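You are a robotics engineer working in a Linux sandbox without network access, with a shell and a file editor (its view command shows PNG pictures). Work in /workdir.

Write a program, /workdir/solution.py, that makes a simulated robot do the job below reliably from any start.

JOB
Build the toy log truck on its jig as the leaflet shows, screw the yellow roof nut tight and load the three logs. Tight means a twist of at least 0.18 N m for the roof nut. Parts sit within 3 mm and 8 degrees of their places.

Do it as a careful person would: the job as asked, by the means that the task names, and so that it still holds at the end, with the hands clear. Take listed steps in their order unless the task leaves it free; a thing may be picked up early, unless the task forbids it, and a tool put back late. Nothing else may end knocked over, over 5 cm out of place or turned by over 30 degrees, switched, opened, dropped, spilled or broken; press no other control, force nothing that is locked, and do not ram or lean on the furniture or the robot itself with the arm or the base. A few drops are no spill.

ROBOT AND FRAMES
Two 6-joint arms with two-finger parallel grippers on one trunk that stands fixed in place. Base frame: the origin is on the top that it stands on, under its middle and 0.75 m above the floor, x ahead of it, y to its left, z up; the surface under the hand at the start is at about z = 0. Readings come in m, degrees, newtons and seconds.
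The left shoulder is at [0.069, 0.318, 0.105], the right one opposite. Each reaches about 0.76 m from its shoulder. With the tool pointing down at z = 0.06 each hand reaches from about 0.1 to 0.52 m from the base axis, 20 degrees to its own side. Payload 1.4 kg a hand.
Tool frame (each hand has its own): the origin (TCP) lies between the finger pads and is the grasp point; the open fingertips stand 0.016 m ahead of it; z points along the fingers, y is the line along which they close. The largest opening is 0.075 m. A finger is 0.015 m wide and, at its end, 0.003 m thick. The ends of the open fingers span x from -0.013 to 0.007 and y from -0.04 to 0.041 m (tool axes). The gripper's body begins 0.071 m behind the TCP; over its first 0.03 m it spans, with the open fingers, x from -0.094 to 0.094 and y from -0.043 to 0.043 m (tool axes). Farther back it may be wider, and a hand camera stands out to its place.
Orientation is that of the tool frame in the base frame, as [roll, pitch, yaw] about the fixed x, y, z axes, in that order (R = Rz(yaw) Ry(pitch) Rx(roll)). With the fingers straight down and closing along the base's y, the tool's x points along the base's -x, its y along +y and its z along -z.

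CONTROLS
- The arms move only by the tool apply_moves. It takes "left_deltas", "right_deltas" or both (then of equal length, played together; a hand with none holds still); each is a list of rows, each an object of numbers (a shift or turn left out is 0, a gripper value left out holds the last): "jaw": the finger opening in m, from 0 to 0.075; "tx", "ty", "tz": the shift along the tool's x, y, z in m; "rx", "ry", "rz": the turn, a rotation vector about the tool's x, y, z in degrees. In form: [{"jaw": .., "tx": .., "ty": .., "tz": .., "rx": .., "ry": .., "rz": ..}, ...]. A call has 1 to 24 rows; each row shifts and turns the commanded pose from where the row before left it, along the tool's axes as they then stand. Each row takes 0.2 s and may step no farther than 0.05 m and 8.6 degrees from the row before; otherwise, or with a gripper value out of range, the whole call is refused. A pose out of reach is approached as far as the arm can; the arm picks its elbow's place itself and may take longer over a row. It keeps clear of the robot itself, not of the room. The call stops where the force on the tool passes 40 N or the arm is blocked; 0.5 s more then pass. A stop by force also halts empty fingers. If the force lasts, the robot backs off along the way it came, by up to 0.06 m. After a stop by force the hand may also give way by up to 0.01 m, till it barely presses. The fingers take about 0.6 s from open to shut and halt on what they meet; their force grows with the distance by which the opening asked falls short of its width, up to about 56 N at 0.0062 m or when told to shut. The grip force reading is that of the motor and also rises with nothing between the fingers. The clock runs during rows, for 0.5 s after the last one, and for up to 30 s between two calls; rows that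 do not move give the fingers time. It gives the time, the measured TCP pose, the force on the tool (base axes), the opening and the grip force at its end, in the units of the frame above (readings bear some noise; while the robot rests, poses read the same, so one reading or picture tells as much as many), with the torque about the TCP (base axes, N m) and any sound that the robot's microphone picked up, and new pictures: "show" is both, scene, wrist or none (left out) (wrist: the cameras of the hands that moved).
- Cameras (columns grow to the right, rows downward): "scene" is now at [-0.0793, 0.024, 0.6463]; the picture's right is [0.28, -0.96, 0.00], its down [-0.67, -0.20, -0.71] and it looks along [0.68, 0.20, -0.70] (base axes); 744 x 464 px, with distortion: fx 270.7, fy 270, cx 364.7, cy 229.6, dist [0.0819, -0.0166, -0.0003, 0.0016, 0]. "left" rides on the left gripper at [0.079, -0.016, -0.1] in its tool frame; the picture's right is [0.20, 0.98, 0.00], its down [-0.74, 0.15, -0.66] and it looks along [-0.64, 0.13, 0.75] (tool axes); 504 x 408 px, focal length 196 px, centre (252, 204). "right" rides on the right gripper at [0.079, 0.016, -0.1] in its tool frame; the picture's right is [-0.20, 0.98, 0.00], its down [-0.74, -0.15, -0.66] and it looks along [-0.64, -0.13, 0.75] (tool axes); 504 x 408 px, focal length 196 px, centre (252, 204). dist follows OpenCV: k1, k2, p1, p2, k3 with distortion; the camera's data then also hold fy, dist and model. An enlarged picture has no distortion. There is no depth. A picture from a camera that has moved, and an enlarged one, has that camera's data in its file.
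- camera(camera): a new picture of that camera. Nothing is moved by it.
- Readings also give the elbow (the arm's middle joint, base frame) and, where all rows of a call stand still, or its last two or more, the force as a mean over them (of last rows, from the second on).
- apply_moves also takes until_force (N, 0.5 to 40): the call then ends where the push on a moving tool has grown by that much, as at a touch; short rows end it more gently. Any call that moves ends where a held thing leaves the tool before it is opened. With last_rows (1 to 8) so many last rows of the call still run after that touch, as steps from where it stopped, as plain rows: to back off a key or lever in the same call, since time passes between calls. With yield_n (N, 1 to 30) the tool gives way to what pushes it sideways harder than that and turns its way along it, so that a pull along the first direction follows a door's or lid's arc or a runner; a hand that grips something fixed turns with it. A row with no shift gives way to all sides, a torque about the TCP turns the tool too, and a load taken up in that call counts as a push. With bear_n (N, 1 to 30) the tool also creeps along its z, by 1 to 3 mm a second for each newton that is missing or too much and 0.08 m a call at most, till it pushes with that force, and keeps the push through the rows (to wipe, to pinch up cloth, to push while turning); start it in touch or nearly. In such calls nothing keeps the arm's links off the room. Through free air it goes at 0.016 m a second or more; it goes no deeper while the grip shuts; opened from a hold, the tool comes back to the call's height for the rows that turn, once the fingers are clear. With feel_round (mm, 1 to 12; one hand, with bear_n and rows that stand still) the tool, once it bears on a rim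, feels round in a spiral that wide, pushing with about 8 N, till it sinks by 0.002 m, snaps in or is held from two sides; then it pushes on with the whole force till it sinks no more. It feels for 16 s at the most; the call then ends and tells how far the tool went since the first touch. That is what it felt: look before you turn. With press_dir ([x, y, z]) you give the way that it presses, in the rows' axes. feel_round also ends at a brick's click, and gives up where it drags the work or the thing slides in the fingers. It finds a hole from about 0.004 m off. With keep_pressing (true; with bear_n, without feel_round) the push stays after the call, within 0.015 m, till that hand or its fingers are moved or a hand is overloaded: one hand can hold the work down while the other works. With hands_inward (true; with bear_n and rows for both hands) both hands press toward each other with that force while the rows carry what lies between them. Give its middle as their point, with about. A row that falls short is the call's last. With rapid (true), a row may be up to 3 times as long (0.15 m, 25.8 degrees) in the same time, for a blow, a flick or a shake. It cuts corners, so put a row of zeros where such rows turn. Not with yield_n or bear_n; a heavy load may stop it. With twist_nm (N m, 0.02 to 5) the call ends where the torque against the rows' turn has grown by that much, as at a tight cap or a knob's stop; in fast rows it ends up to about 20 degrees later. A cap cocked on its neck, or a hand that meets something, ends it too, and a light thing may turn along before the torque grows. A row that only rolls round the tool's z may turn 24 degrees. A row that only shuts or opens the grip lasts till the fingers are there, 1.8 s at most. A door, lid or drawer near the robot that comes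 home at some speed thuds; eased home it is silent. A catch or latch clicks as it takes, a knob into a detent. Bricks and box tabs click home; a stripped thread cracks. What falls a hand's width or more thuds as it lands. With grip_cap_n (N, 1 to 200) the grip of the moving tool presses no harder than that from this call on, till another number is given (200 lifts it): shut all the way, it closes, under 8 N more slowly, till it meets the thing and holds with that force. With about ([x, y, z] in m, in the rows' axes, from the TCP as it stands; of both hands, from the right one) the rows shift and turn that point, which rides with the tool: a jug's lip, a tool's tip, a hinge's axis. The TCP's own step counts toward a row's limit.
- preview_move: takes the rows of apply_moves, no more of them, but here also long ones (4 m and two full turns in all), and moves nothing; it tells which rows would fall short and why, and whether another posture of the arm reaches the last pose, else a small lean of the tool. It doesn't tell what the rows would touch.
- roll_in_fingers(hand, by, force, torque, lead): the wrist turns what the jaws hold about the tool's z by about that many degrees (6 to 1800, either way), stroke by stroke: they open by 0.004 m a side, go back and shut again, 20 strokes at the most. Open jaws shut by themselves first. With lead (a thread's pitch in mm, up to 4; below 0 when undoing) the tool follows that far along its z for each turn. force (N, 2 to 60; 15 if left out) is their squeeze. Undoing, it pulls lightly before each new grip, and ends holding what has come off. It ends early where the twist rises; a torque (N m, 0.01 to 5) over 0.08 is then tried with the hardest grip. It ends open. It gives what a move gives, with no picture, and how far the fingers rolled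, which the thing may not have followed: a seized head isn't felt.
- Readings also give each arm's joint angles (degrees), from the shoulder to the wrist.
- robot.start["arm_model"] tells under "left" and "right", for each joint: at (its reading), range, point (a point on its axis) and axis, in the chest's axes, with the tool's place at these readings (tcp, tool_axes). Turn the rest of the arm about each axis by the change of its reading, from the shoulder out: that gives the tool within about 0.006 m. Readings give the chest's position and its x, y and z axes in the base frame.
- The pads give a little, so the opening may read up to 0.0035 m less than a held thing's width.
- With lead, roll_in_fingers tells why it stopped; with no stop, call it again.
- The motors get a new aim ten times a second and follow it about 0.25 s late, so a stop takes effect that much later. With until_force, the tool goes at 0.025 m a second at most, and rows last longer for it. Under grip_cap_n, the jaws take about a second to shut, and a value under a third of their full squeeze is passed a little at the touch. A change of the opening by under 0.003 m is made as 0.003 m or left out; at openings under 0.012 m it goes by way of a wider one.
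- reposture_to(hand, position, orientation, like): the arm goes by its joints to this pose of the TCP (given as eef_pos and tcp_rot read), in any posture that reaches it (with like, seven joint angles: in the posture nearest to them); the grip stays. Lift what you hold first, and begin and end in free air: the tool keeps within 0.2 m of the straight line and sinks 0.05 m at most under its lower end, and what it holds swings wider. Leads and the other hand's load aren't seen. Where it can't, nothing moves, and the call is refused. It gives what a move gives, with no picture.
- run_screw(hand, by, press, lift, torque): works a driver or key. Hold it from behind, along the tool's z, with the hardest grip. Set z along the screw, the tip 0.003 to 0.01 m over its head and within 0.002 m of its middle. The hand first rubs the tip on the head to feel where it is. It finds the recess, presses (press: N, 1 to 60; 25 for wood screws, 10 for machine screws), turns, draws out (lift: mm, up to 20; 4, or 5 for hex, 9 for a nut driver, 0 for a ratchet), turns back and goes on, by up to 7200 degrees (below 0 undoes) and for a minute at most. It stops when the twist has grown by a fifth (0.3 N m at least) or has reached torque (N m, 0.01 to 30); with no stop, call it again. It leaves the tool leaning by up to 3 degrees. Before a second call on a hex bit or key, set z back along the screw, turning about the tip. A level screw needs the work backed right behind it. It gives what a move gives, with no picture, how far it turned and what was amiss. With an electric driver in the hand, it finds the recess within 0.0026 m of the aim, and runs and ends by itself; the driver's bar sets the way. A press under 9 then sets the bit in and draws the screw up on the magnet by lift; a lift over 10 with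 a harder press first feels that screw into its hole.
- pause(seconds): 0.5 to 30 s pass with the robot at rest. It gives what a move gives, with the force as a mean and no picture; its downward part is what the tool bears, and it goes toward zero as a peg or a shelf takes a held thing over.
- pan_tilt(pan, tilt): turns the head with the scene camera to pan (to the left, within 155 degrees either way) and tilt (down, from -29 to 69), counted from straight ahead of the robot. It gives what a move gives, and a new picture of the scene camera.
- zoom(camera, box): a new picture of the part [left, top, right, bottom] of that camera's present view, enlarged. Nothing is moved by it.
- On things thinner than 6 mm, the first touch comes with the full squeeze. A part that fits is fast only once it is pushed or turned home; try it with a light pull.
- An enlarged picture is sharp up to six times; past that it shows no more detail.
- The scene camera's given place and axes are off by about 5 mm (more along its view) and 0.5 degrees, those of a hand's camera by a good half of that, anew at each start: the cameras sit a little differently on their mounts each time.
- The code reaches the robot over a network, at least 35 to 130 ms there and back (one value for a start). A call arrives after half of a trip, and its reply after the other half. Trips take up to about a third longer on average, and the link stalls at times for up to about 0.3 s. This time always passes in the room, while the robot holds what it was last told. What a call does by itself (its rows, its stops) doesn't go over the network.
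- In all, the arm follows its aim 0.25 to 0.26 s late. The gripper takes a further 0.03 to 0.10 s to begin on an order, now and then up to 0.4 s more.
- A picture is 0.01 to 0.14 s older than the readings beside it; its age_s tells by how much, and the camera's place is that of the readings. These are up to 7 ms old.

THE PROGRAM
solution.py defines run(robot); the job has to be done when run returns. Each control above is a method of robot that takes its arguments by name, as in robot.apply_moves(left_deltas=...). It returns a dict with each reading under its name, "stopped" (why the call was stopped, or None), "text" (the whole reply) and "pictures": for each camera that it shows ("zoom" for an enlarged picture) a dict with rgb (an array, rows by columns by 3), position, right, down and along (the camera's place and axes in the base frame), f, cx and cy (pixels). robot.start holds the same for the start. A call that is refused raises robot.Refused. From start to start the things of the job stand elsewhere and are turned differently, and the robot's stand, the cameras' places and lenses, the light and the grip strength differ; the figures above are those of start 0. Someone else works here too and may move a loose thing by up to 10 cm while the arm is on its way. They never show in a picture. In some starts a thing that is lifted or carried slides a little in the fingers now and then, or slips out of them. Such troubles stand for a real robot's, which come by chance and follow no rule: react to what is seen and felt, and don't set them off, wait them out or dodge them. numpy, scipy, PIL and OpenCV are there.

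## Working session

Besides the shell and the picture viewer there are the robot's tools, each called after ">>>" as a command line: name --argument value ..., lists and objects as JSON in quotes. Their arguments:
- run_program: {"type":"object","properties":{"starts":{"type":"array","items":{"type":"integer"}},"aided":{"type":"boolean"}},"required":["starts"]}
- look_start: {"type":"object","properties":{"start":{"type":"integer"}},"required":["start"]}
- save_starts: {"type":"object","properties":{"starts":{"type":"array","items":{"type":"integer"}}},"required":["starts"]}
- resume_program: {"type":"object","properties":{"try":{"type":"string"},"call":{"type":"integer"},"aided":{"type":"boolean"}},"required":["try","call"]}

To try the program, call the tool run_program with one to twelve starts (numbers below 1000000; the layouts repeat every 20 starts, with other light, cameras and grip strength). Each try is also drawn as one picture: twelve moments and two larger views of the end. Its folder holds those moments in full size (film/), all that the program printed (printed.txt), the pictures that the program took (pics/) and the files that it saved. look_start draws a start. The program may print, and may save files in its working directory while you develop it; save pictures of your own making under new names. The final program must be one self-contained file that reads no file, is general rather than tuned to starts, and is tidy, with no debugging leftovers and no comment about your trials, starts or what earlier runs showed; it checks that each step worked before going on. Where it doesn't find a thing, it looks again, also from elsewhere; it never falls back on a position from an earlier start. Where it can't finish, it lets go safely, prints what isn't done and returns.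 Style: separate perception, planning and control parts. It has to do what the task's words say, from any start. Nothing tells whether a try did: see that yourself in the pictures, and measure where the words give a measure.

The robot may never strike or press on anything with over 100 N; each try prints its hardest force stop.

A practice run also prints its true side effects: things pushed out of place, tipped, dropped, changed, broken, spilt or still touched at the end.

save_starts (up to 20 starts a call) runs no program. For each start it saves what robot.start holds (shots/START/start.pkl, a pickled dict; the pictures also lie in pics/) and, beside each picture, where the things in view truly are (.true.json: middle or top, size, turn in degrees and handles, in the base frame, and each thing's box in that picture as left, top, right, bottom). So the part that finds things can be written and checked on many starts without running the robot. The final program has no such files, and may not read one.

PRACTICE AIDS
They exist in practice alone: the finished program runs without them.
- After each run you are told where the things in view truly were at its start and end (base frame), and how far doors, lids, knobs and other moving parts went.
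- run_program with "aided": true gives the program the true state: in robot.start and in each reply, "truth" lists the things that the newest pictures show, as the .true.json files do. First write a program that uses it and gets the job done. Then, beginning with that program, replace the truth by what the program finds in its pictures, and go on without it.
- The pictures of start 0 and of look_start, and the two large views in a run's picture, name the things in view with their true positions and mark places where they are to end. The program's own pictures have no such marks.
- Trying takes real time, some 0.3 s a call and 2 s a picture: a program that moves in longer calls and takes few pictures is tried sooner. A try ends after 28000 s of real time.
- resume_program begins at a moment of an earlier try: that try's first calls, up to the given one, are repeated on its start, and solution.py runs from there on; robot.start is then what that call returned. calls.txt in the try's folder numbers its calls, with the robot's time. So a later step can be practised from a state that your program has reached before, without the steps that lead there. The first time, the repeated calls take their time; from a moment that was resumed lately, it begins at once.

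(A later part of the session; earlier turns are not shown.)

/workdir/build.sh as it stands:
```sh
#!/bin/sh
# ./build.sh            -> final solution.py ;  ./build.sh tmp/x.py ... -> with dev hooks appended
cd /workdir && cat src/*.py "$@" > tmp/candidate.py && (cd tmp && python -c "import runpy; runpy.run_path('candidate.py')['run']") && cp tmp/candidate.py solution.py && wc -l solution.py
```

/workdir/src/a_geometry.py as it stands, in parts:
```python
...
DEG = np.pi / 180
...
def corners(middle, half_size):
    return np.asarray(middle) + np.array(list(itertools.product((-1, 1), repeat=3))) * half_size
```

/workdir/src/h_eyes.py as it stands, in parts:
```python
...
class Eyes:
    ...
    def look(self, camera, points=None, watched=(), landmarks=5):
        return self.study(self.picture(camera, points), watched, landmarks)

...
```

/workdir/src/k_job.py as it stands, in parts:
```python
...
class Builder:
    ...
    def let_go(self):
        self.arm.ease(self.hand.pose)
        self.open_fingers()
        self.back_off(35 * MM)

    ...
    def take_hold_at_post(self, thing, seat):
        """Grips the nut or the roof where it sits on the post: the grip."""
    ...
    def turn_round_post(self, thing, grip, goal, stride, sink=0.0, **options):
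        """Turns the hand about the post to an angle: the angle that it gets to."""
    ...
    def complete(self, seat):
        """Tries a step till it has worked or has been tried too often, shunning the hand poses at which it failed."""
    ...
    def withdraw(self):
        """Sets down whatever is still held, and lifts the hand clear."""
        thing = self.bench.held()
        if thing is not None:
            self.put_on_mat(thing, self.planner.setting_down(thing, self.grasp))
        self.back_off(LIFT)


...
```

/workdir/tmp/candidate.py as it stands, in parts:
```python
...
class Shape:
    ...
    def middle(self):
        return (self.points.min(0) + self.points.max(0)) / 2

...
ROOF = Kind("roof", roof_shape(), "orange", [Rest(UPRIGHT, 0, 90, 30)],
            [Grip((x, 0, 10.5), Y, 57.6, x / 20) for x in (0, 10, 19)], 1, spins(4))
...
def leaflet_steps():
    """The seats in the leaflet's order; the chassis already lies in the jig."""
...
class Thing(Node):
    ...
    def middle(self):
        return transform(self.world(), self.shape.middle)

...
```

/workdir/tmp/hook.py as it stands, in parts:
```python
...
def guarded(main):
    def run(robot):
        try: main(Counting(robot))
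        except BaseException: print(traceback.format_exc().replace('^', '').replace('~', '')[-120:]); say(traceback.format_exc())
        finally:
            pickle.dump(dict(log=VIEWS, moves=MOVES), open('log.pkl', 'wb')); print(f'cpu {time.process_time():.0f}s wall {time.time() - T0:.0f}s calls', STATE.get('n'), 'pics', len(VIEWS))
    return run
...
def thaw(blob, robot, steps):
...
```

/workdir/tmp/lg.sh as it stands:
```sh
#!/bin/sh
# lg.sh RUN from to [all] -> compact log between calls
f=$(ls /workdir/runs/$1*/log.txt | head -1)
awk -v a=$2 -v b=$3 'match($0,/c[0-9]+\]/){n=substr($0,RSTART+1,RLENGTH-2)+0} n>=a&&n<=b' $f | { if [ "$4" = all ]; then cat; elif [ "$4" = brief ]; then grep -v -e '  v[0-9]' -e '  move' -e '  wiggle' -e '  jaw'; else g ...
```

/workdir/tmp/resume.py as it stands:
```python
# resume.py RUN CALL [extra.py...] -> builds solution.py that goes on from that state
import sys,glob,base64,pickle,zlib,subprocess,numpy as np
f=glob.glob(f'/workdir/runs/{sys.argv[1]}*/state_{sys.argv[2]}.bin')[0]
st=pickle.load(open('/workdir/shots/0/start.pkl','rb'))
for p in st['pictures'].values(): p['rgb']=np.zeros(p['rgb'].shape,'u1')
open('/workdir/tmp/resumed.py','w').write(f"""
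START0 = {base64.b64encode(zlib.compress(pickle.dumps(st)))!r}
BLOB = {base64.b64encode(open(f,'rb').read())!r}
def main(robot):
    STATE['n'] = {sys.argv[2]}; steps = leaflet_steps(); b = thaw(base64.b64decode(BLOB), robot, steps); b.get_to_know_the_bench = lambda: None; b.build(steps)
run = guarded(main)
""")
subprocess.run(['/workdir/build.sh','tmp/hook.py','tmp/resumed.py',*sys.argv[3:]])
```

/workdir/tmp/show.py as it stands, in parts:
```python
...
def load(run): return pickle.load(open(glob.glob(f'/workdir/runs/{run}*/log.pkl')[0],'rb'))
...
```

View /workdir/tmp/m.png

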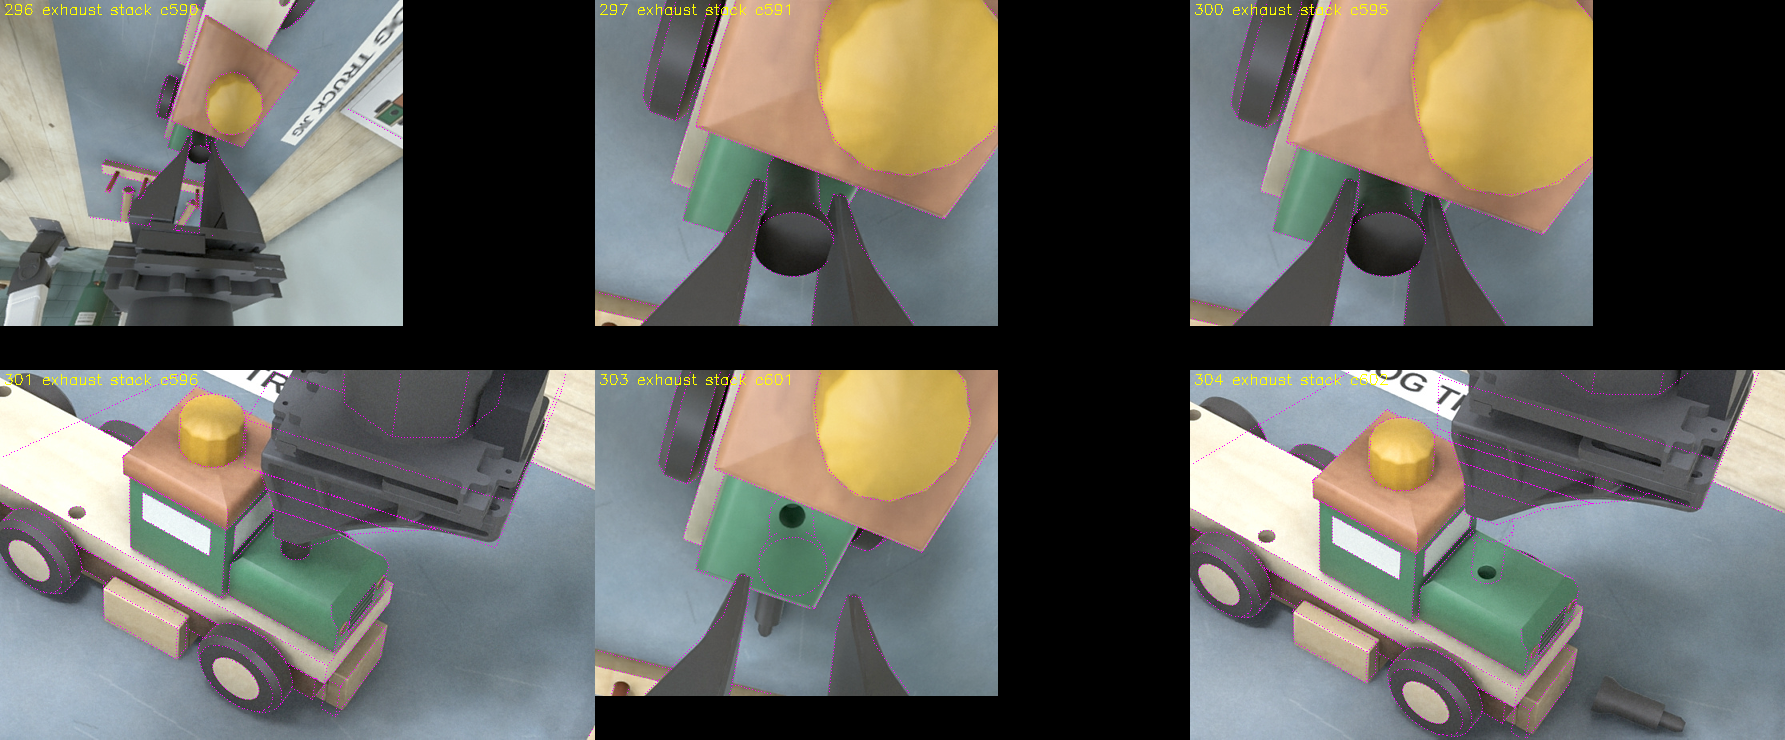

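```bash
cd /workdir && W=220 sh tmp/lg.sh 039_start96 570 604 all; sed -n '595,603p' runs/039_start96/calls.txt | cut -c1-400; grep -n "STACK" src/d_parts.py
```

```text
c570] v285 left f685 exhau 0.76/155 d0.7,0.1; wheel 0.84/56 d0,0.0
c571] move 1 (439,234,55) face 14 lean 0 miss [0.4,-0.8,-0.4,-0.1,-0.1,-0.1] F [-5.7,1.7,-1.8] 
c572] jaw 0 0.0173
c573] move 2 (439,234,95) face 14 lean 0 miss [0.6,0,0.8,-0.1,-0.3,0] F [-0.5,0.2,-0.5] 
c574] v286 left f196 cab 0.94/138 d1.2,0.2; hood 0.82/97 d0.3,0.3; stake 0.71/33 d1.1,0.2; roof 0.88/75 d0.1,0.1; wheel 0.62/68 d0.2,0.0; exhau 0.72/39 d0.9,0.7
c574] taken [-0.2,-0.3,0.5,0.4,-0.2,0]
c575] move 52 (343,249,143) face -81 lean 1 miss [0.8,2.0,-1.5,0,0.2,0.2] F [-0.3,-0.9,0.8] 
c578] v287 left f196 roof 0.83/115 d2.0,0.4; wheel 0.33/69 d0.3,0.1; stake 0.86/67 d1.3,0.3; exhau 0.80/41 d1.3,0.6; hood 0.73/26 d0.4,0.2
c578] v288 left f687 wheel 0.46/141 d0.8,0.2; roof 0.79/145 d0.3,0.1; exhau 0.76/136 d1.0,0.7; roof 0.76/103 d0.5,0.1; hood 0.80/99 d0,0.0
c578] v289 scene f1961 deck 0.77/233 d0.6,0.2; wheel 0.65/207 d0.2,0.1; cab 0.82/190 d0.1,0.0; hood 0.74/222 d0,0.0; exhau 0.75/29 d0.7,0.5
c578] seat h 22.0 lead 23.4 [1.7,-0.9,23.4,-0.8,0.3,0] in hand [0.5,-0.9,0.3,1.1,0.4,0]
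c578] gate 0.012
c579] move 1 (343,250,133) face -81 lean 1 miss [0.5,0.3,1.5,-0.3,-0.5,0.2] F [2.3,-1.5,0.8] 
c580] move 1 (343,250,133) face -81 lean 1 miss [0.3,0.1,0.8,-0.2,-0.3,0] F [3.2,0.1,2.5] 
c583] v290 left f196 roof 0.87/120 d1.2,0.1; stake 0.82/69 d0.3,0.1; wheel 0.57/68 d0.3,0.1; exhau 0.67/41 d1.7,0.5; hood 0.79/21 d0.1,0.0
c583] v291 left f685 wheel 0.56/135 d0.2,0.1; roof 0.88/144 d0.1,0.1; exhau 0.79/136 d1.5,0.5; roof 0.73/94 d0.1,0.0; hood 0.74/73 d0.1,0.1
c583] v292 scene f1959 deck 0.84/231 d0.2,0.0; wheel 0.73/198 d0.1,0.0; wheel 0.65/206 d0,0.0; hood 0.74/213 d0,0.0; exhau 0.72/28 d0.2,0.1
c583] seat h 15.0 lead 14.1 [1.2,-0.8,14.1,-0.4,0.2,0] in hand [0.5,-0.9,0.4,1.2,0.4,0]
c584] move 1 (343,250,133) face -81 lean 1 miss [0.5,0,0.7,-0.3,-0.5,0] F [1.5,-0.3,1.0] 
c585] move 1 (343,250,134) face -81 lean 1 miss [0.2,0.3,0.5,-0.1,-0.1,0] F [0.9,-1.1,0.4] 
c588] v293 left f196 roof 0.88/119 d0.8,0.1; deck 0.86/68 d0.3,0.2; stake 0.82/68 d0.2,0.0; exhau 0.66/41 d1.6,0.5; hood 0.77/20 d0.1,0.1
c588] v294 left f685 wheel 0.59/136 d0.1,0.0; roof 0.90/148 d0.1,0.0; exhau 0.80/136 d1.5,0.5; roof 0.74/108 d0.1,0.0; hood 0.78/71 d0,0.0
c588] v295 scene f1959 deck 0.83/230 d0.1,0.0; wheel 0.72/200 d0.1,0.0; wheel 0.62/206 d0,0.0; hood 0.75/213 d0,0.0; exhau 0.77/27 d0.1,0.1
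c588] seat h 15.0 lead 14.4 [0.1,-0.1,14.4,-0.2,0.2,0] in hand [0.6,-1.0,0.4,1.3,0.5,0]
c589] wiggle 23 (343,251,125) face -81 lean 2 miss [0,-0.4,-0.3,0.3,0.2,0] F [-0.9,-1.4,-1.7] g 
c592] v296 left f196 roof 0.90/127 d0.6,0.2; deck 0.90/67 d0.3,0.2; stake 0.83/69 d0.2,0.0; exhau 0.73/32 d1.6,0.4; hood 0.78/14 d0,0.0
c592] v297 left f685 wheel 0.55/137 d0.2,0.1; roof 0.90/154 d0.1,0.0; roof 0.74/108 d0,0.0; exhau 0.82/108 d1.5,0.5; hood 0.76/50 d0.1,0.1
c592] v298 scene f1984 deck 0.84/231 d0.1,0.0; wheel 0.76/194 d0.1,0.0; wheel 0.65/207 d0,0.0; hood 0.71/206 d0.1,0.0; exhau 0.77/18 d0.1,0.0
c592] seat h 5.0 lead 5.4 [-0.4,0.3,5.4,0.2,-0.2,0] in hand [0.6,-1.0,0.4,1.3,0.6,0]
c593] move 1 (343,250,118) face -81 lean 2 miss [0.1,0.2,-3.3,0.2,0.5,0] F [2.3,-0.7,4.0] g 
c596] v299 left f196 roof 0.90/131 d0.3,0.1; deck 0.93/69 d0.3,0.1; stake 0.83/68 d0.2,0.0; exhau 0.70/29 d1.5,0.5; hood 0.79/13 d0,0.0
c596] v300 left f685 wheel 0.55/136 d0.2,0.1; roof 0.91/159 d0.1,0.0; roof 0.74/116 d0,0.0; exhau 0.81/98 d1.5,0.5; hood 0.73/47 d0.1,0.1
c596] v301 scene f1984 deck 0.84/230 d0.1,0.0; wheel 0.76/193 d0.1,0.0; wheel 0.67/207 d0,0.0; hood 0.68/193 d0.1,0.0
c596] seat h 0.0 lead -0.2 [-0.5,0.1,-0.2,0.5,-0.2,0] in hand [0.6,-1.0,0.4,1.3,0.6,0]
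c597] move 1 (343,251,119) face -81 lean 2 miss [0,0.2,0,-0.1,0,0] F [0,-0.1,-0.5] g 
c598] SOUND ['heard: thud']
c598] jaw 0.024 0.0242
c599] move 4 (342,251,154) face -81 lean 2 miss [1.0,-0.5,0.3,0.1,0.1,-0.1] F [-2.7,0.6,-1.5] 
c600] v302 left f196 roof 0.90/104 d1.1,0.2; stake 0.86/74 d0.3,0.1; deck 0.92/64 d0.3,0.1; wheel 0.54/64 d0.2,0.0; roof 0.85/47 d0,0.0; exhau 0.04/31 d0.3,0.2
c601] v303 left f685 wheel 0.59/150 d0.1,0.0; roof 0.84/148 d0.1,0.1; exhau 0.11/116 d1.7,1.1; roof 0.77/107 d0,0.0; hood 0.75/102 d0.2,0.1; deck 0.95/40 d0,0.0
c602] v304 scene f1986 deck 0.84/236 d0.1,0.0; wheel 0.74/198 d0.1,0.0; wheel 0.66/206 d0,0.0; cab 0.80/184 d0.1,0.0; hood 0.70/208 d0,0.0; exhau 0.06/70 d0.7,0.5
c602] CHECK False exhaust stack [0,0,0,0,0.0,0]
c602] MISHAP in install the exhaust stack does not sit in its place
c602] RECOVER True
c603] jaw 0.031 0.0313
c604] move 4 (344,251,194) face -81 lean 5 miss [-0.9,-0.7,0.4,-0.2,-0.2,-0.1] F [1.0,-0.4,0.3] 
c604] ===== exhaust stack cpu 143 wall 1546
c604] forget exhaust stack [343. 250. 97.] True
595 712.9 s zoom
596 713.0 s zoom
597 714.5 s apply_moves
598 715.7 s apply_moves
599 716.9 s apply_moves
600 716.9 s zoom
601 717.2 s zoom
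602 717.4 s zoom
603 718.6 s apply_moves
14:CAB_SHOULDER, BOSS_TOP, ROOF_TOP, STACK_PEG = 52.0, 64.1, 15.0, 12.0
93:    shape = Shape().solid(turned([(2.3, 0), (3.9, 2), (3.9, STACK_PEG)]), "glossy black")
94:    shape.solid(turned([(7, STACK_PEG), (7, 34)]), "glossy black")
203:STACK = Kind("exhaust stack", stack_shape(), "black",
249:        Seat("exhaust stack", STACK, HOOD, (HOOD_HOLE_X, 0, HOOD_TOP - STACK_PEG), (STACK_PEG,)),
```

```bash
cd /workdir && cat src/d_parts.py
```

```text
# ======================================================================================================
# The kit: each part's x points to the truck's front and its z up; round parts lie along their z
# ======================================================================================================

MAT_SIZE, MAT_TOP, JIG_HEIGHT, RACK_TOP = (350.0, 920.0), 11.0, 14.0, 12.0
GROOVES = (-93.0, -33.0, 92.0)
POST_X, POST_TOP, PEG_X, PEG_TOP = 42.0, 109.0, 112.0, 48.0
CHASSIS_TOP, AXLE_HEIGHT = 18.0, 11.0
DECK_X, DECK_TOP, LOAD_X, STAKE_DEPTH = 1.0, 16.0, -63.0, 13.4
STAKE_HOLES = [(x, y) for x in (-21.0, -105.0) for y in (22.8, -22.8)]
HOOD_SOCKET_X, HOOD_HOLE_X, HOOD_TOP = 12.0, -7.8, 28.4
CAB_SHOULDER, BOSS_TOP, ROOF_TOP, STACK_PEG = 52.0, 64.1, 15.0, 12.0
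HOLE, UNDERCUT, NUT_LOBES = 4.3, 1.7, 12


def mat_shape():
    x, y = np.outer(MAT_SIZE, (-0.5, 0.5))
    return Shape().solid(block(x, y, (0, MAT_TOP)), "mat", edges=False).marking(rectangle(x, y, MAT_TOP), Z, "mat")


def leaflet_shape():
    sheet = [(x, y, z) for x, z in ((0, 0), (151, 262), (190, 0)) for y in (-210, 210)]
    return Shape().solid(sheet, "white", edges=False).marking([sheet[i] for i in (0, 1, 3, 2)], (-0.87, 0, 0.5), "white")


def rack_shape():
    return Shape().solid(block((-125, 125), (-11, 11), (0, RACK_TOP)), "pine")


def jig_shape():
    """The blocks round the chassis, in the chassis's frame."""
    shape, heights = Shape(), (-JIG_HEIGHT, 11)
    for way in (-1, 1):
        shape.solid(block((7, 52), (30 * way, 38 * way), heights), "pine")
        shape.solid(block((126 * way, 134 * way), (-21, 21), heights), "pine")
    return shape


def chassis_shape():
    shape, sides = Shape(), (-28, 28)
    ends = [-124] + [x + side * 4.33 for x in GROOVES for side in (-1, 1)] + [124]
    for span in zip(ends[::2], ends[1::2]):
        shape.solid(block(span, sides, (0, CHASSIS_TOP), 2), "brown")
    shape.solid(block((-123, 123), sides, (0, 7)), "brown", edges=False)
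    for x in GROOVES:
        shape.marking(rectangle((x - 4.33, x + 4.33), sides, 7), Z, "brown")
    shape.solid(turned([(3.9, CHASSIS_TOP), (3.9, POST_TOP - 1.2), (2.7, POST_TOP)], POST_X), "steel")
    return shape.solid(block((PEG_X - 6, PEG_X + 6), (-6, 6), (CHASSIS_TOP, PEG_TOP), 1.6), "brown")


def deck_shape():
    shape = Shape().solid(block((-129, 129), (-30, 30), (UNDERCUT, DECK_TOP)), "wood")
    shape.marking(square(6.35, DECK_TOP, PEG_X - DECK_X), Z, "wood")
    for x, y in STAKE_HOLES + [(POST_X - DECK_X, 0)]:
        shape.marking(circle(HOLE, DECK_TOP, x, y), Z, "wood")
    return shape


def hood_shape():
    side = [(-29.1, 23, UNDERCUT), (29.1, 23, UNDERCUT), (29.1, 23, 20.2), (25.6, 23, 24.5), (-29.1, 23, 24.5),
            (-25.2, 19, HOOD_TOP), (22.5, 19, HOOD_TOP)]
    shape = Shape().solid([(x, way * y, z) for x, y, z in side for way in (-1, 1)], "glossy green", crease=60)
    shape.marking(circle(HOLE, HOOD_TOP, HOOD_HOLE_X), Z, "glossy green")
    lamps_and_grille = [circle(3.7, 29.9, y, 14.1, 16) for y in (-16.6, 16.6)] + [rectangle((-11.1, 11.1), (4.9, 19.2), 29.3)]
    for patch in lamps_and_grille:
        shape.marking(np.roll(patch, 1, 1), X, "glossy green")
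    return shape


def cab_shape():
    shape = Shape().solid(block((-27, 27), (-27, 27), (2, CAB_SHOULDER)), "glossy green")
    shape.solid(block((-8.9, 8.9), (-8.9, 8.9), (CAB_SHOULDER, BOSS_TOP), 1.7), "wood")
    shape.marking(circle(HOLE, BOSS_TOP), Z, "wood")
    window = [(27.2, y, z) for y, z, _ in rectangle((-19.2, 19.2), (27.9, 46.4), 0)]
    for quarters in range(4):
        shape.marking(quarter_turn(window, quarters), quarter_turn(X, quarters), "glossy green")
    return shape


def roof_shape():
    shape = Shape().solid(block((-28.8, 28.8), (-28.8, 28.8), (UNDERCUT, ROOF_TOP), 1.4), "glossy orange", crease=50)
    return shape.marking(square(9.35, ROOF_TOP), Z, "glossy orange")


def nut_shape():
    shape = Shape(0.5).solid(turned([(14.5, 0), (14.5, 17.8), (11, 20.4), (5.5, 22)]), "shaded yellow", crease=60)
    return shape.marking(circle(6.3, 0), -Z, "shaded yellow")


def stack_shape():
    shape = Shape().solid(turned([(2.3, 0), (3.9, 2), (3.9, STACK_PEG)]), "glossy black")
    shape.solid(turned([(7, STACK_PEG), (7, 34)]), "glossy black")
    shape.solid(turned([(7, 34), (9.5, 40), (9.5, 44)]), "glossy black")
    shape.keep_edges(~np.isclose(shape.points[shape.pairs, 2], 34 * MM).all(1))
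    return shape


def stake_shape():
    return Shape().solid(turned([(2.5, 0), (3.95, 2.3), (3.95, 53.7), (2.5, 56)]), "glossy red")


def log_shape():
    return Shape().solid(turned([(8, -62), (9, -61), (9, 61), (8, 62)]), "log")


def wheels_shape():
    shape = Shape().solid(turned([(3.95, -31.1), (3.95, 31.1)]), "wood")
    for way in (-1, 1):
        tyre = [(20.6, 31.1 * way), (23.9, 34.1 * way), (23.9, 43.1 * way), (20.6, 46.1 * way)]
        shape.solid(turned(tyre, corners=48), "black").marking(circle(13.1, 46.3 * way), way * Z, "black")
    return shape


@dataclass(eq=False)
class Rest:
    """A way to lie on a level surface; it looks the same again after a turn by `period` degrees.

    Let go while it leans by up to `forgives` degrees, the thing still falls into this rest.
    """
    axes: np.ndarray
    height: float
    period: float = 360
    forgives: float = 0
    rarity: float = 0.0

    def pose(self, x, y, level, yaw):
        return frame((x, y, level + self.height * MM), rotation(Z * yaw) @ self.axes)


@dataclass(eq=False)
class Grip:
    """Where the pads can close: a point in millimetres, the direction of closing, and the width there.

    The fingers may come from any side, unless `along` gives their direction. A thing that can roll
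    between the pads is taken `inset` millimetres farther from their edge.
    """
    point: tuple
    closing: np.ndarray
    width: float
    cost: float = 0.0
    along: np.ndarray = None
    inset: float = 0.0


@dataclass(eq=False)
class Kind:
    """A sort of thing. It is spotted by its main paint, which covers the solids `spotted`."""
    name: str
    shape: Shape
    paint: str
    rests: list
    grips: list = field(default_factory=list)
    count: int = 1
    symmetries: list = field(default_factory=lambda: [np.eye(4)])
    spotted: slice = field(default_factory=lambda: slice(None))

    def __post_init__(self):
        for rest in self.rests[1:]:
            rest.rarity = 0.08

    def twin(self, pose, like):
        """Of the poses in which the thing looks as it does at `pose`, the one turned most like another."""
        twin = max((pose @ symmetry for symmetry in self.symmetries), key=lambda twin: np.sum((twin * like)[:3, :3]))
        if len(self.symmetries) >= ROUND:
            twin[:3, :3] = rotation_between(like[:3, 2], twin[:3, 2]) @ like[:3, :3]
        return twin


def spins(count, flip_height=None):
    """Turns about z, and if asked the same again end over end."""
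    turns = [turn(Z, 2 * np.pi * step / count) for step in range(count)]
    if flip_height is not None:
        turns += [spin @ frame((0, 0, 2 * flip_height * MM), FLIPPED) for spin in turns]
    return turns


ROUND = 36
UPRIGHT, FLIPPED = np.eye(3), rotation(X * np.pi)
ON_SIDE = {way: rotation(axis * np.pi / 2) for way, axis in {"+y": -X, "-y": X, "+x": Y, "-x": -Y}.items()}

TABLE = Shape().solid(block((-100, 800), (-600, 1100), (-20, 0)), "wood")
TRUNK = Shape().solid(block((-200, 20), (-60, 60), (0, 600)), "white")
MAT = Kind("mat", mat_shape(), "mat", [Rest(UPRIGHT, 0, 180)])
LEAFLET = Kind("leaflet", leaflet_shape(), "white", [Rest(UPRIGHT, -MAT_TOP)])
RACK = Kind("stake rack", rack_shape(), "pine", [Rest(UPRIGHT, 0, 180)], symmetries=spins(2))
CHASSIS = Kind("chassis", chassis_shape(), "brown", [Rest(UPRIGHT, JIG_HEIGHT)], spotted=slice(4))
JIG = Kind("jig", jig_shape(), "pine", [])
WHEELS = Kind("wheel set", wheels_shape(), "black", [Rest(ON_SIDE["+x"], 24, 180, 30), Rest(UPRIGHT, 46, 0)],
              [Grip((15, 0, 38.6), Z, 15, along=-X), Grip((0, 0, 38.6), Y, 47.8, 1.5)], 3, spins(ROUND, 0), slice(1, 2))
DECK = Kind("deck", deck_shape(), "wood", [Rest(UPRIGHT, 0)],
            [Grip((x, 0, 9), Y, 60, abs(x) / 20) for x in (0, 5, 10, 16)])
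HOOD = Kind("hood", hood_shape(), "green",
            [Rest(UPRIGHT, 0, 360, 30), *(Rest(ON_SIDE[side], 23 if "y" in side else 29) for side in ON_SIDE)],
            [Grip((0, 0, 15), Y, 46), Grip((0, 0, 13), X, 58.2, 0.3)])
CAB = Kind("cab", cab_shape(), "green", [Rest(UPRIGHT, 0, 90, 30), Rest(ON_SIDE["+x"], 27)],
           [Grip((0, 0, 42), Y, 54), Grip((0, 0, 32), Y, 54, 0.2)], 1, spins(4), slice(1))
ROOF = Kind("roof", roof_shape(), "orange", [Rest(UPRIGHT, 0, 90, 30)],
            [Grip((x, 0, 10.5), Y, 57.6, x / 20) for x in (0, 10, 19)], 1, spins(4))
NUT = Kind("roof nut", nut_shape(), "yellow", [Rest(UPRIGHT, 0, 0, 30), Rest(ON_SIDE["+x"], 14.5)],
           [Grip((0, 0, 10), Y, 29, inset=3)], 1, spins(ROUND))
STACK = Kind("exhaust stack", stack_shape(), "black",
             [Rest(UPRIGHT, 0, 0), Rest(rotation(Y * 83 * DEG), 4, 360, 30), Rest(FLIPPED, 44, 0)],
             [Grip((0, 0, 42), Y, 19), Grip((0, 0, 25), Y, 14)], 1, spins(ROUND))
STAKE = Kind("stake", stake_shape(), "red", [Rest(UPRIGHT, 0, 0), Rest(ON_SIDE["+x"], 4, 180)],
             [Grip((0, 0, 46), Y, 7.9), Grip((0, 0, 36), Y, 7.9, 0.3),
              *(Grip((-aside, 0, 46), Y, 7.9, 1.5, rotation(Y * slant * DEG) @ X) for slant, aside in ((30, 3.6), (40, 4.3)))],
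             4, spins(ROUND, 28))
LOG = Kind("log", log_shape(), "log", [Rest(ON_SIDE["+x"], 9, 180)],
           [Grip((0, 0, z), Y, 18, z / 20) for z in (0, 10, 20)], 3, spins(ROUND, 0))


@dataclass(eq=False)
class Seat:
    """A part's place on the truck, as a pose in the frame of the part `base`.

    On its way down the part must be in line at the heights `gates`, and it is let go at the height `drop`.
    Its point `lead` is the one that is held up if it misses.
    """
    name: str
    kind: Kind
    base: Kind
    place: tuple
    gates: tuple
    axes: np.ndarray = field(default_factory=lambda: UPRIGHT)
    drop: float = 0.0
    lead: tuple = (0, 0, 0)
    screwed: bool = False

    @property
    def pose(self):
        return frame(np.multiply(self.place, MM), self.axes)


def leaflet_steps():
    """The seats in the leaflet's order; the chassis already lies in the jig."""
    deck_top = CHASSIS_TOP + DECK_TOP
    roof_top = deck_top + CAB_SHOULDER + ROOF_TOP
    return [
        *(Seat(f"{which} wheel set", WHEELS, CHASSIS, (x, 0, AXLE_HEIGHT), (11,), ON_SIDE["+y"])
          for which, x in zip(("rear", "middle", "front"), GROOVES)),
        Seat("deck", DECK, CHASSIS, (DECK_X, 0, CHASSIS_TOP), (POST_TOP - CHASSIS_TOP, PEG_TOP - CHASSIS_TOP),
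             lead=(PEG_X - DECK_X, 0, 0)),
        Seat("hood", HOOD, CHASSIS, (PEG_X - HOOD_SOCKET_X, 0, deck_top), (PEG_TOP - deck_top,)),
        Seat("cab", CAB, CHASSIS, (POST_X, 0, deck_top), (POST_TOP - deck_top, HOOD_TOP)),
        Seat("roof", ROOF, CAB, (0, 0, CAB_SHOULDER), (BOSS_TOP - CAB_SHOULDER,)),
        Seat("roof nut", NUT, CHASSIS, (POST_X, 0, roof_top), (POST_TOP - roof_top,), screwed=True),
        Seat("exhaust stack", STACK, HOOD, (HOOD_HOLE_X, 0, HOOD_TOP - STACK_PEG), (STACK_PEG,)),
        *(Seat(f"stake {number}", STAKE, DECK, (x, y, DECK_TOP - STAKE_DEPTH), (STAKE_DEPTH,))
          for number, (x, y) in enumerate(STAKE_HOLES, 1)),
        *(Seat(f"log {number}", LOG, DECK, (LOAD_X, y, DECK_TOP + z), (49 - z,), ON_SIDE["+x"], drop)
          for number, (y, z, drop) in enumerate(((9.2, 9, 2), (-9.2, 9, 14), (0, 24.5, 3)), 1)),
    ]


def finger_points(opening, way, rings):
    """Corners of a finger's cross-sections, each (z, least x, most x, inner y, outer y)."""
    return [(x, way * (y + opening / MM / 2), z) for z, x0, x1, y0, y1 in rings for x in (x0, x1) for y in (y0, y1)]


FINGER = ((13.5, -2.7, 7.8, -0.4, 3.0), (-4.0, -20.5, 7.8, 0.45, 4.6), (-40.0, -50.6, 7.8, 2.2, 18.9))
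FINGER_ENVELOPE = ((16, -7, 8, 0, 3.2), (-6, -28, 8, 0.5, 5.6), (-30, -50, 8, 1.6, 16), (-50, -68, 8, 2.5, 25),
                   (-78, -94, 10, 2.5, 25))


def finger_shape(opening):
    """The fingers' outline as the hand camera sees it, in the tool frame."""
    shape = Shape()
    for way, first in itertools.product((-1, 1), range(len(FINGER) - 1)):
        shape.solid(finger_points(opening, way, FINGER[first:first + 2]), "black", crease=180)
    heights = shape.points[shape.pairs, 2]
    shape.keep_edges((np.ptp(heights, axis=1) > 0) | (heights[:, 0] > 0))
    return shape


@lru_cache(maxsize=None)
def hand_shape(opening, with_camera=True):
    """The room that the whole hand takes, in the tool frame."""
    shape = Shape()
    for way, first in itertools.product((-1, 1), range(len(FINGER_ENVELOPE) - 1)):
        shape.solid(finger_points(opening, way, FINGER_ENVELOPE[first:first + 2]), "black")
    shape.solid(block((-94, 10), (-46, 46), (-92, -65)), "black")
    shape.solid(turned([(32, -92), (32, -200)], -44.5, corners=8), "black")
    if with_camera:
        shape.solid(block((-20, 70), (-21, 0), (-122, -96)), "black")
        shape.solid(block((64, 98), (-30, -2), (-120, -84)), "black")
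    return shape
```

```bash
cd /workdir && python - <<'E'
import pickle,cv2,numpy as np
d=pickle.load(open('runs/039_start96/log.pkl','rb'))['log']
ims=[]
for i in (292,295,298,301):
    im=cv2.imdecode(d[i]['jpg'],1); h,w=im.shape[:2]
    c=im[int(h*.3):int(h*.62),int(w*.36):int(w*.64)]
    c=np.clip((c/255.)**0.6*255,0,255).astype('u1')
    ims.append(cv2.resize(c,None,fx=2.2,fy=2.2,interpolation=cv2.INTER_CUBIC))
cv2.imwrite('tmp/m.png',np.hstack(ims))
E
```

```text
(no output)
```

View /workdir/tmp/m.png

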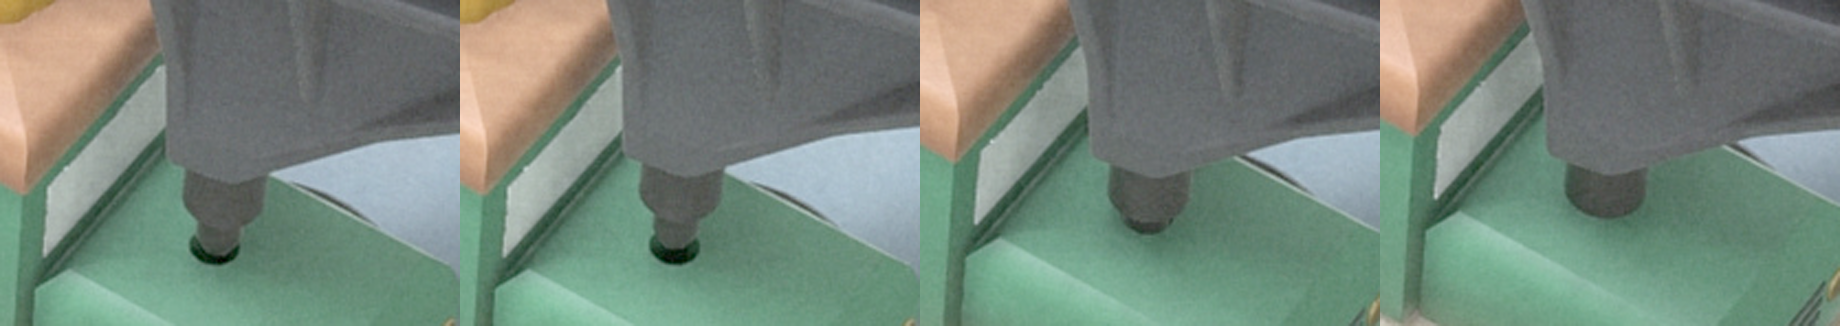

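```bash
cd /workdir && cat > tmp/x_twist.py <<'E'

def main(robot):
    STATE['n'] = 457; steps = leaflet_steps(); b = thaw(base64.b64decode(BLOB), robot, steps); b.get_to_know_the_bench = lambda: None
    seat, roof = next((s, t) for s, t in b.seated.items() if s.kind is ROOF)
    # dev only: turn the roof out of line without telling the belief
    w = b.watch_post; b.watch_post = lambda: b.eyes.look('left', corners(roof.middle(), 0.045), [roof], 3)
    grip = b.take_hold_at_post(roof, seat); b.watch_post = w
    print('turned', b.turn_round_post(roof, grip, -6 * DEG, 4 * DEG, free=False) / DEG)
    b.let_go()
    b.complete(steps[7]); b.complete(steps[8]); b.withdraw()
run = guarded(main)
E
python tmp/resume.py 039_start81 457 tmp/x_twist.py
```

```text
2645 solution.py
```

>>> resume_program --try "039_start81" --call 457

```text
start 81: the program ran to its end; ended at 826 s after 237 calls; force stops 0; side effects: none; picture: runs/040_start81/film.png
truly, at the start (base frame, m): wheel set middle [0.262, 0.529, 0.035], turned -90.0 degrees; wheel set middle [0.262, 0.614, 0.035], turned -90.0 degrees; wheel set middle [0.262, 0.699, 0.035], turned -90.0 degrees; truck deck middle [0.37, 0.661, 0.019], turned 87.0 degrees; truck cab middle [0.441, 0.37, 0.043], turned -1.0 degrees; truck hood middle [0.486, 0.44, 0.025], turned -5.0 degrees; cab roof middle [0.492, 0.645, 0.019], turned -11.0 degrees; exhaust stack middle [0.462, 0.129, 0.033], turned 177.0 degrees; load stake middle [0.247, 0.08, 0.039], turned -90.0 degrees; load stake middle [0.297, 0.08, 0.039], turned -90.0 degrees; load stake middle [0.347, 0.08, 0.039], turned -90.0 degrees; load stake middle [0.397, 0.08, 0.039], turned -90.0 degrees; toy log middle [0.267, -0.032, 0.02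], turned -151.0 degrees; toy log middle [0.337, -0.032, 0.02], turned -150.0 degrees; toy log middle [0.407, -0.032, 0.02], turned -148.0 degrees; roof nut middle [0.271, 0.184, 0.022], turned -90.0 degrees
truly, at the end (base frame, m): wheel set middle [0.347, 0.425, 0.036], turned -92.0 degrees; wheel set middle [0.344, 0.365, 0.036], turned -92.0 degrees; wheel set middle [0.341, 0.24, 0.036], turned 88.0 degrees; truck deck middle [0.343, 0.331, 0.051], turned -92.0 degrees; truck cab middle [0.341, 0.29, 0.091], turned -94.0 degrees; truck hood middle [0.34, 0.233, 0.073], turned -92.0 degrees; cab roof middle [0.341, 0.29, 0.118], turned -93.0 degrees; exhaust stack middle [0.34, 0.241, 0.097], turned 119.0 degrees; load stake middle [0.247, 0.08, 0.039], turned -90.0 degrees; load stake middle [0.297, 0.08, 0.039], turned -90.0 degrees; load stake middle [0.347, 0.08, 0.039], turned -90.0 degrees; load stake middle [0.397, 0.08, 0.039], turned -90.0 degrees; toy log middle [0.267, -0.032, 0.02], turned 180.0 degrees; toy log middle [0.337, -0.032, 0.02], turned 179.0 degrees; toy log middle [0.407, -0.032, 0.02], turned 0.0 degrees; roof nut middle [0.342, 0.29, 0.137], turned 13.0 degrees
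turned -5.650230185662882
c503 STRAIGHTEN -4.9
cpu 29s wall 1102s calls 694 pics 96
```

```bash
cd /workdir; W=170 sh tmp/lg.sh 040_start81 457 660 brief
```

```text
c467] ===== roof nut cpu 2 wall 484
c468] examine scene True yaw 4
c468] plan (268,189,30) face -96 lean 0 -> (337,291,145) face 20 lean 0 direct w 29 cost 0.3
c472] examine left True yaw 4
c481] taken [-0.1,0.1,-0.4,-0.1,0,0]
c485] seat h 18.0 lead 17.4 [-0.3,0.9,17.4,0.4,0.7,0] in hand [-0.1,0.3,-0.5,-0.4,0,0.0]
c489] seat h 11.0 lead 11.4 [-0.3,0.5,11.4,0.1,0.3,0] in hand [-0.1,0.3,-0.4,-0.5,-0.2,0]
c495] seat h 8.0 lead 6.8 [-0.1,-0.5,6.8,0.1,0.3,0] in hand [-0.1,0.3,-0.4,-0.6,-0.5,0]
c498] nut [ 42.14 -0.08 107.43] turn [-3.5,-5.3]
c503] nut [ 42.24 -0.17 107.7 ] turn [-4.1,-5.6]
c508] nut [ 42.25 -0.19 107.6 ] turn [-4.2,-5.7]
c522] nut [ 42.16 -0.22 107.73] turn [-1.7,-0.1]
c528] nut [ 42.13 -0.21 107.46] turn [-1.9,-0.2]
c532] nut [ 42.12 -0.25 107.67] turn [-1.9,-0.3]
c537] nut [ 42.09 -0.24 107. ] turn [-2.0,-0.5]
c542] nut [ 42.09 -0.25 107.02] turn [-2.0,-0.3]
c547] nut [ 42.07 -0.24 106.25] turn [-2.0,-0.4]
c551] nut [ 42.07 -0.24 106.45] turn [-2.1,-0.4]
c557] nut [ 42.05 -0.24 105.73] turn [-1.9,-0.5]
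c561] nut [ 42.06 -0.24 105.86] turn [-2.1,-0.4]
c566] nut [ 42.04 -0.22 105.34] turn [-1.9,-0.4]
c570] nut [ 42.05 -0.22 105.26] turn [-2.1,-0.5]
c576] nut [ 42.03 -0.21 104.71] turn [-2.0,-0.5]
c580] nut [ 42.04 -0.22 104.65] turn [-2.1,-0.4]
c586] nut [ 42.03 -0.21 104.04] turn [-1.9,-0.5]
c590] nut [ 42.04 -0.21 104.04] turn [-2.1,-0.5]
c595] nut [ 42.03 -0.2 103.44] turn [-1.9,-0.5]
c599] nut [ 42.04 -0.21 103.5 ] turn [-2.1,-0.5]
c605] nut [ 42.03 -0.19 102.86] turn [-1.9,-0.5]
c609] nut [ 42.04 -0.2 103.11] turn [-1.9,-0.5]
c616] nut [ 42.03 -0.19 102.45] turn [-1.9,-0.5]
c620] nut [ 42.04 -0.19 102.35] turn [-2.1,-0.5]
c627] nut [ 42.03 -0.19 101.68] turn [-1.8,-0.7]
c631] nut [ 42.04 -0.19 101.66] turn [-2.1,-0.6]
c637] nut [ 42.03 -0.17 101.43] turn [-2.9,-1.6]
c641] nut [ 42.03 -0.15 101.22] turn [-2.6,-1.1]
c654] CHECK True roof nut [-0.1,0.2,0,0,0.0,0]
c654] ===== exhaust stack cpu 21 wall 1044
c655] examine scene True yaw 6
c655] plan (459,132,55) face -24 lean 10 -> (337,243,119) face -81 lean 10 direct w 19 cost 0.0
c658] examine left True yaw 6
```

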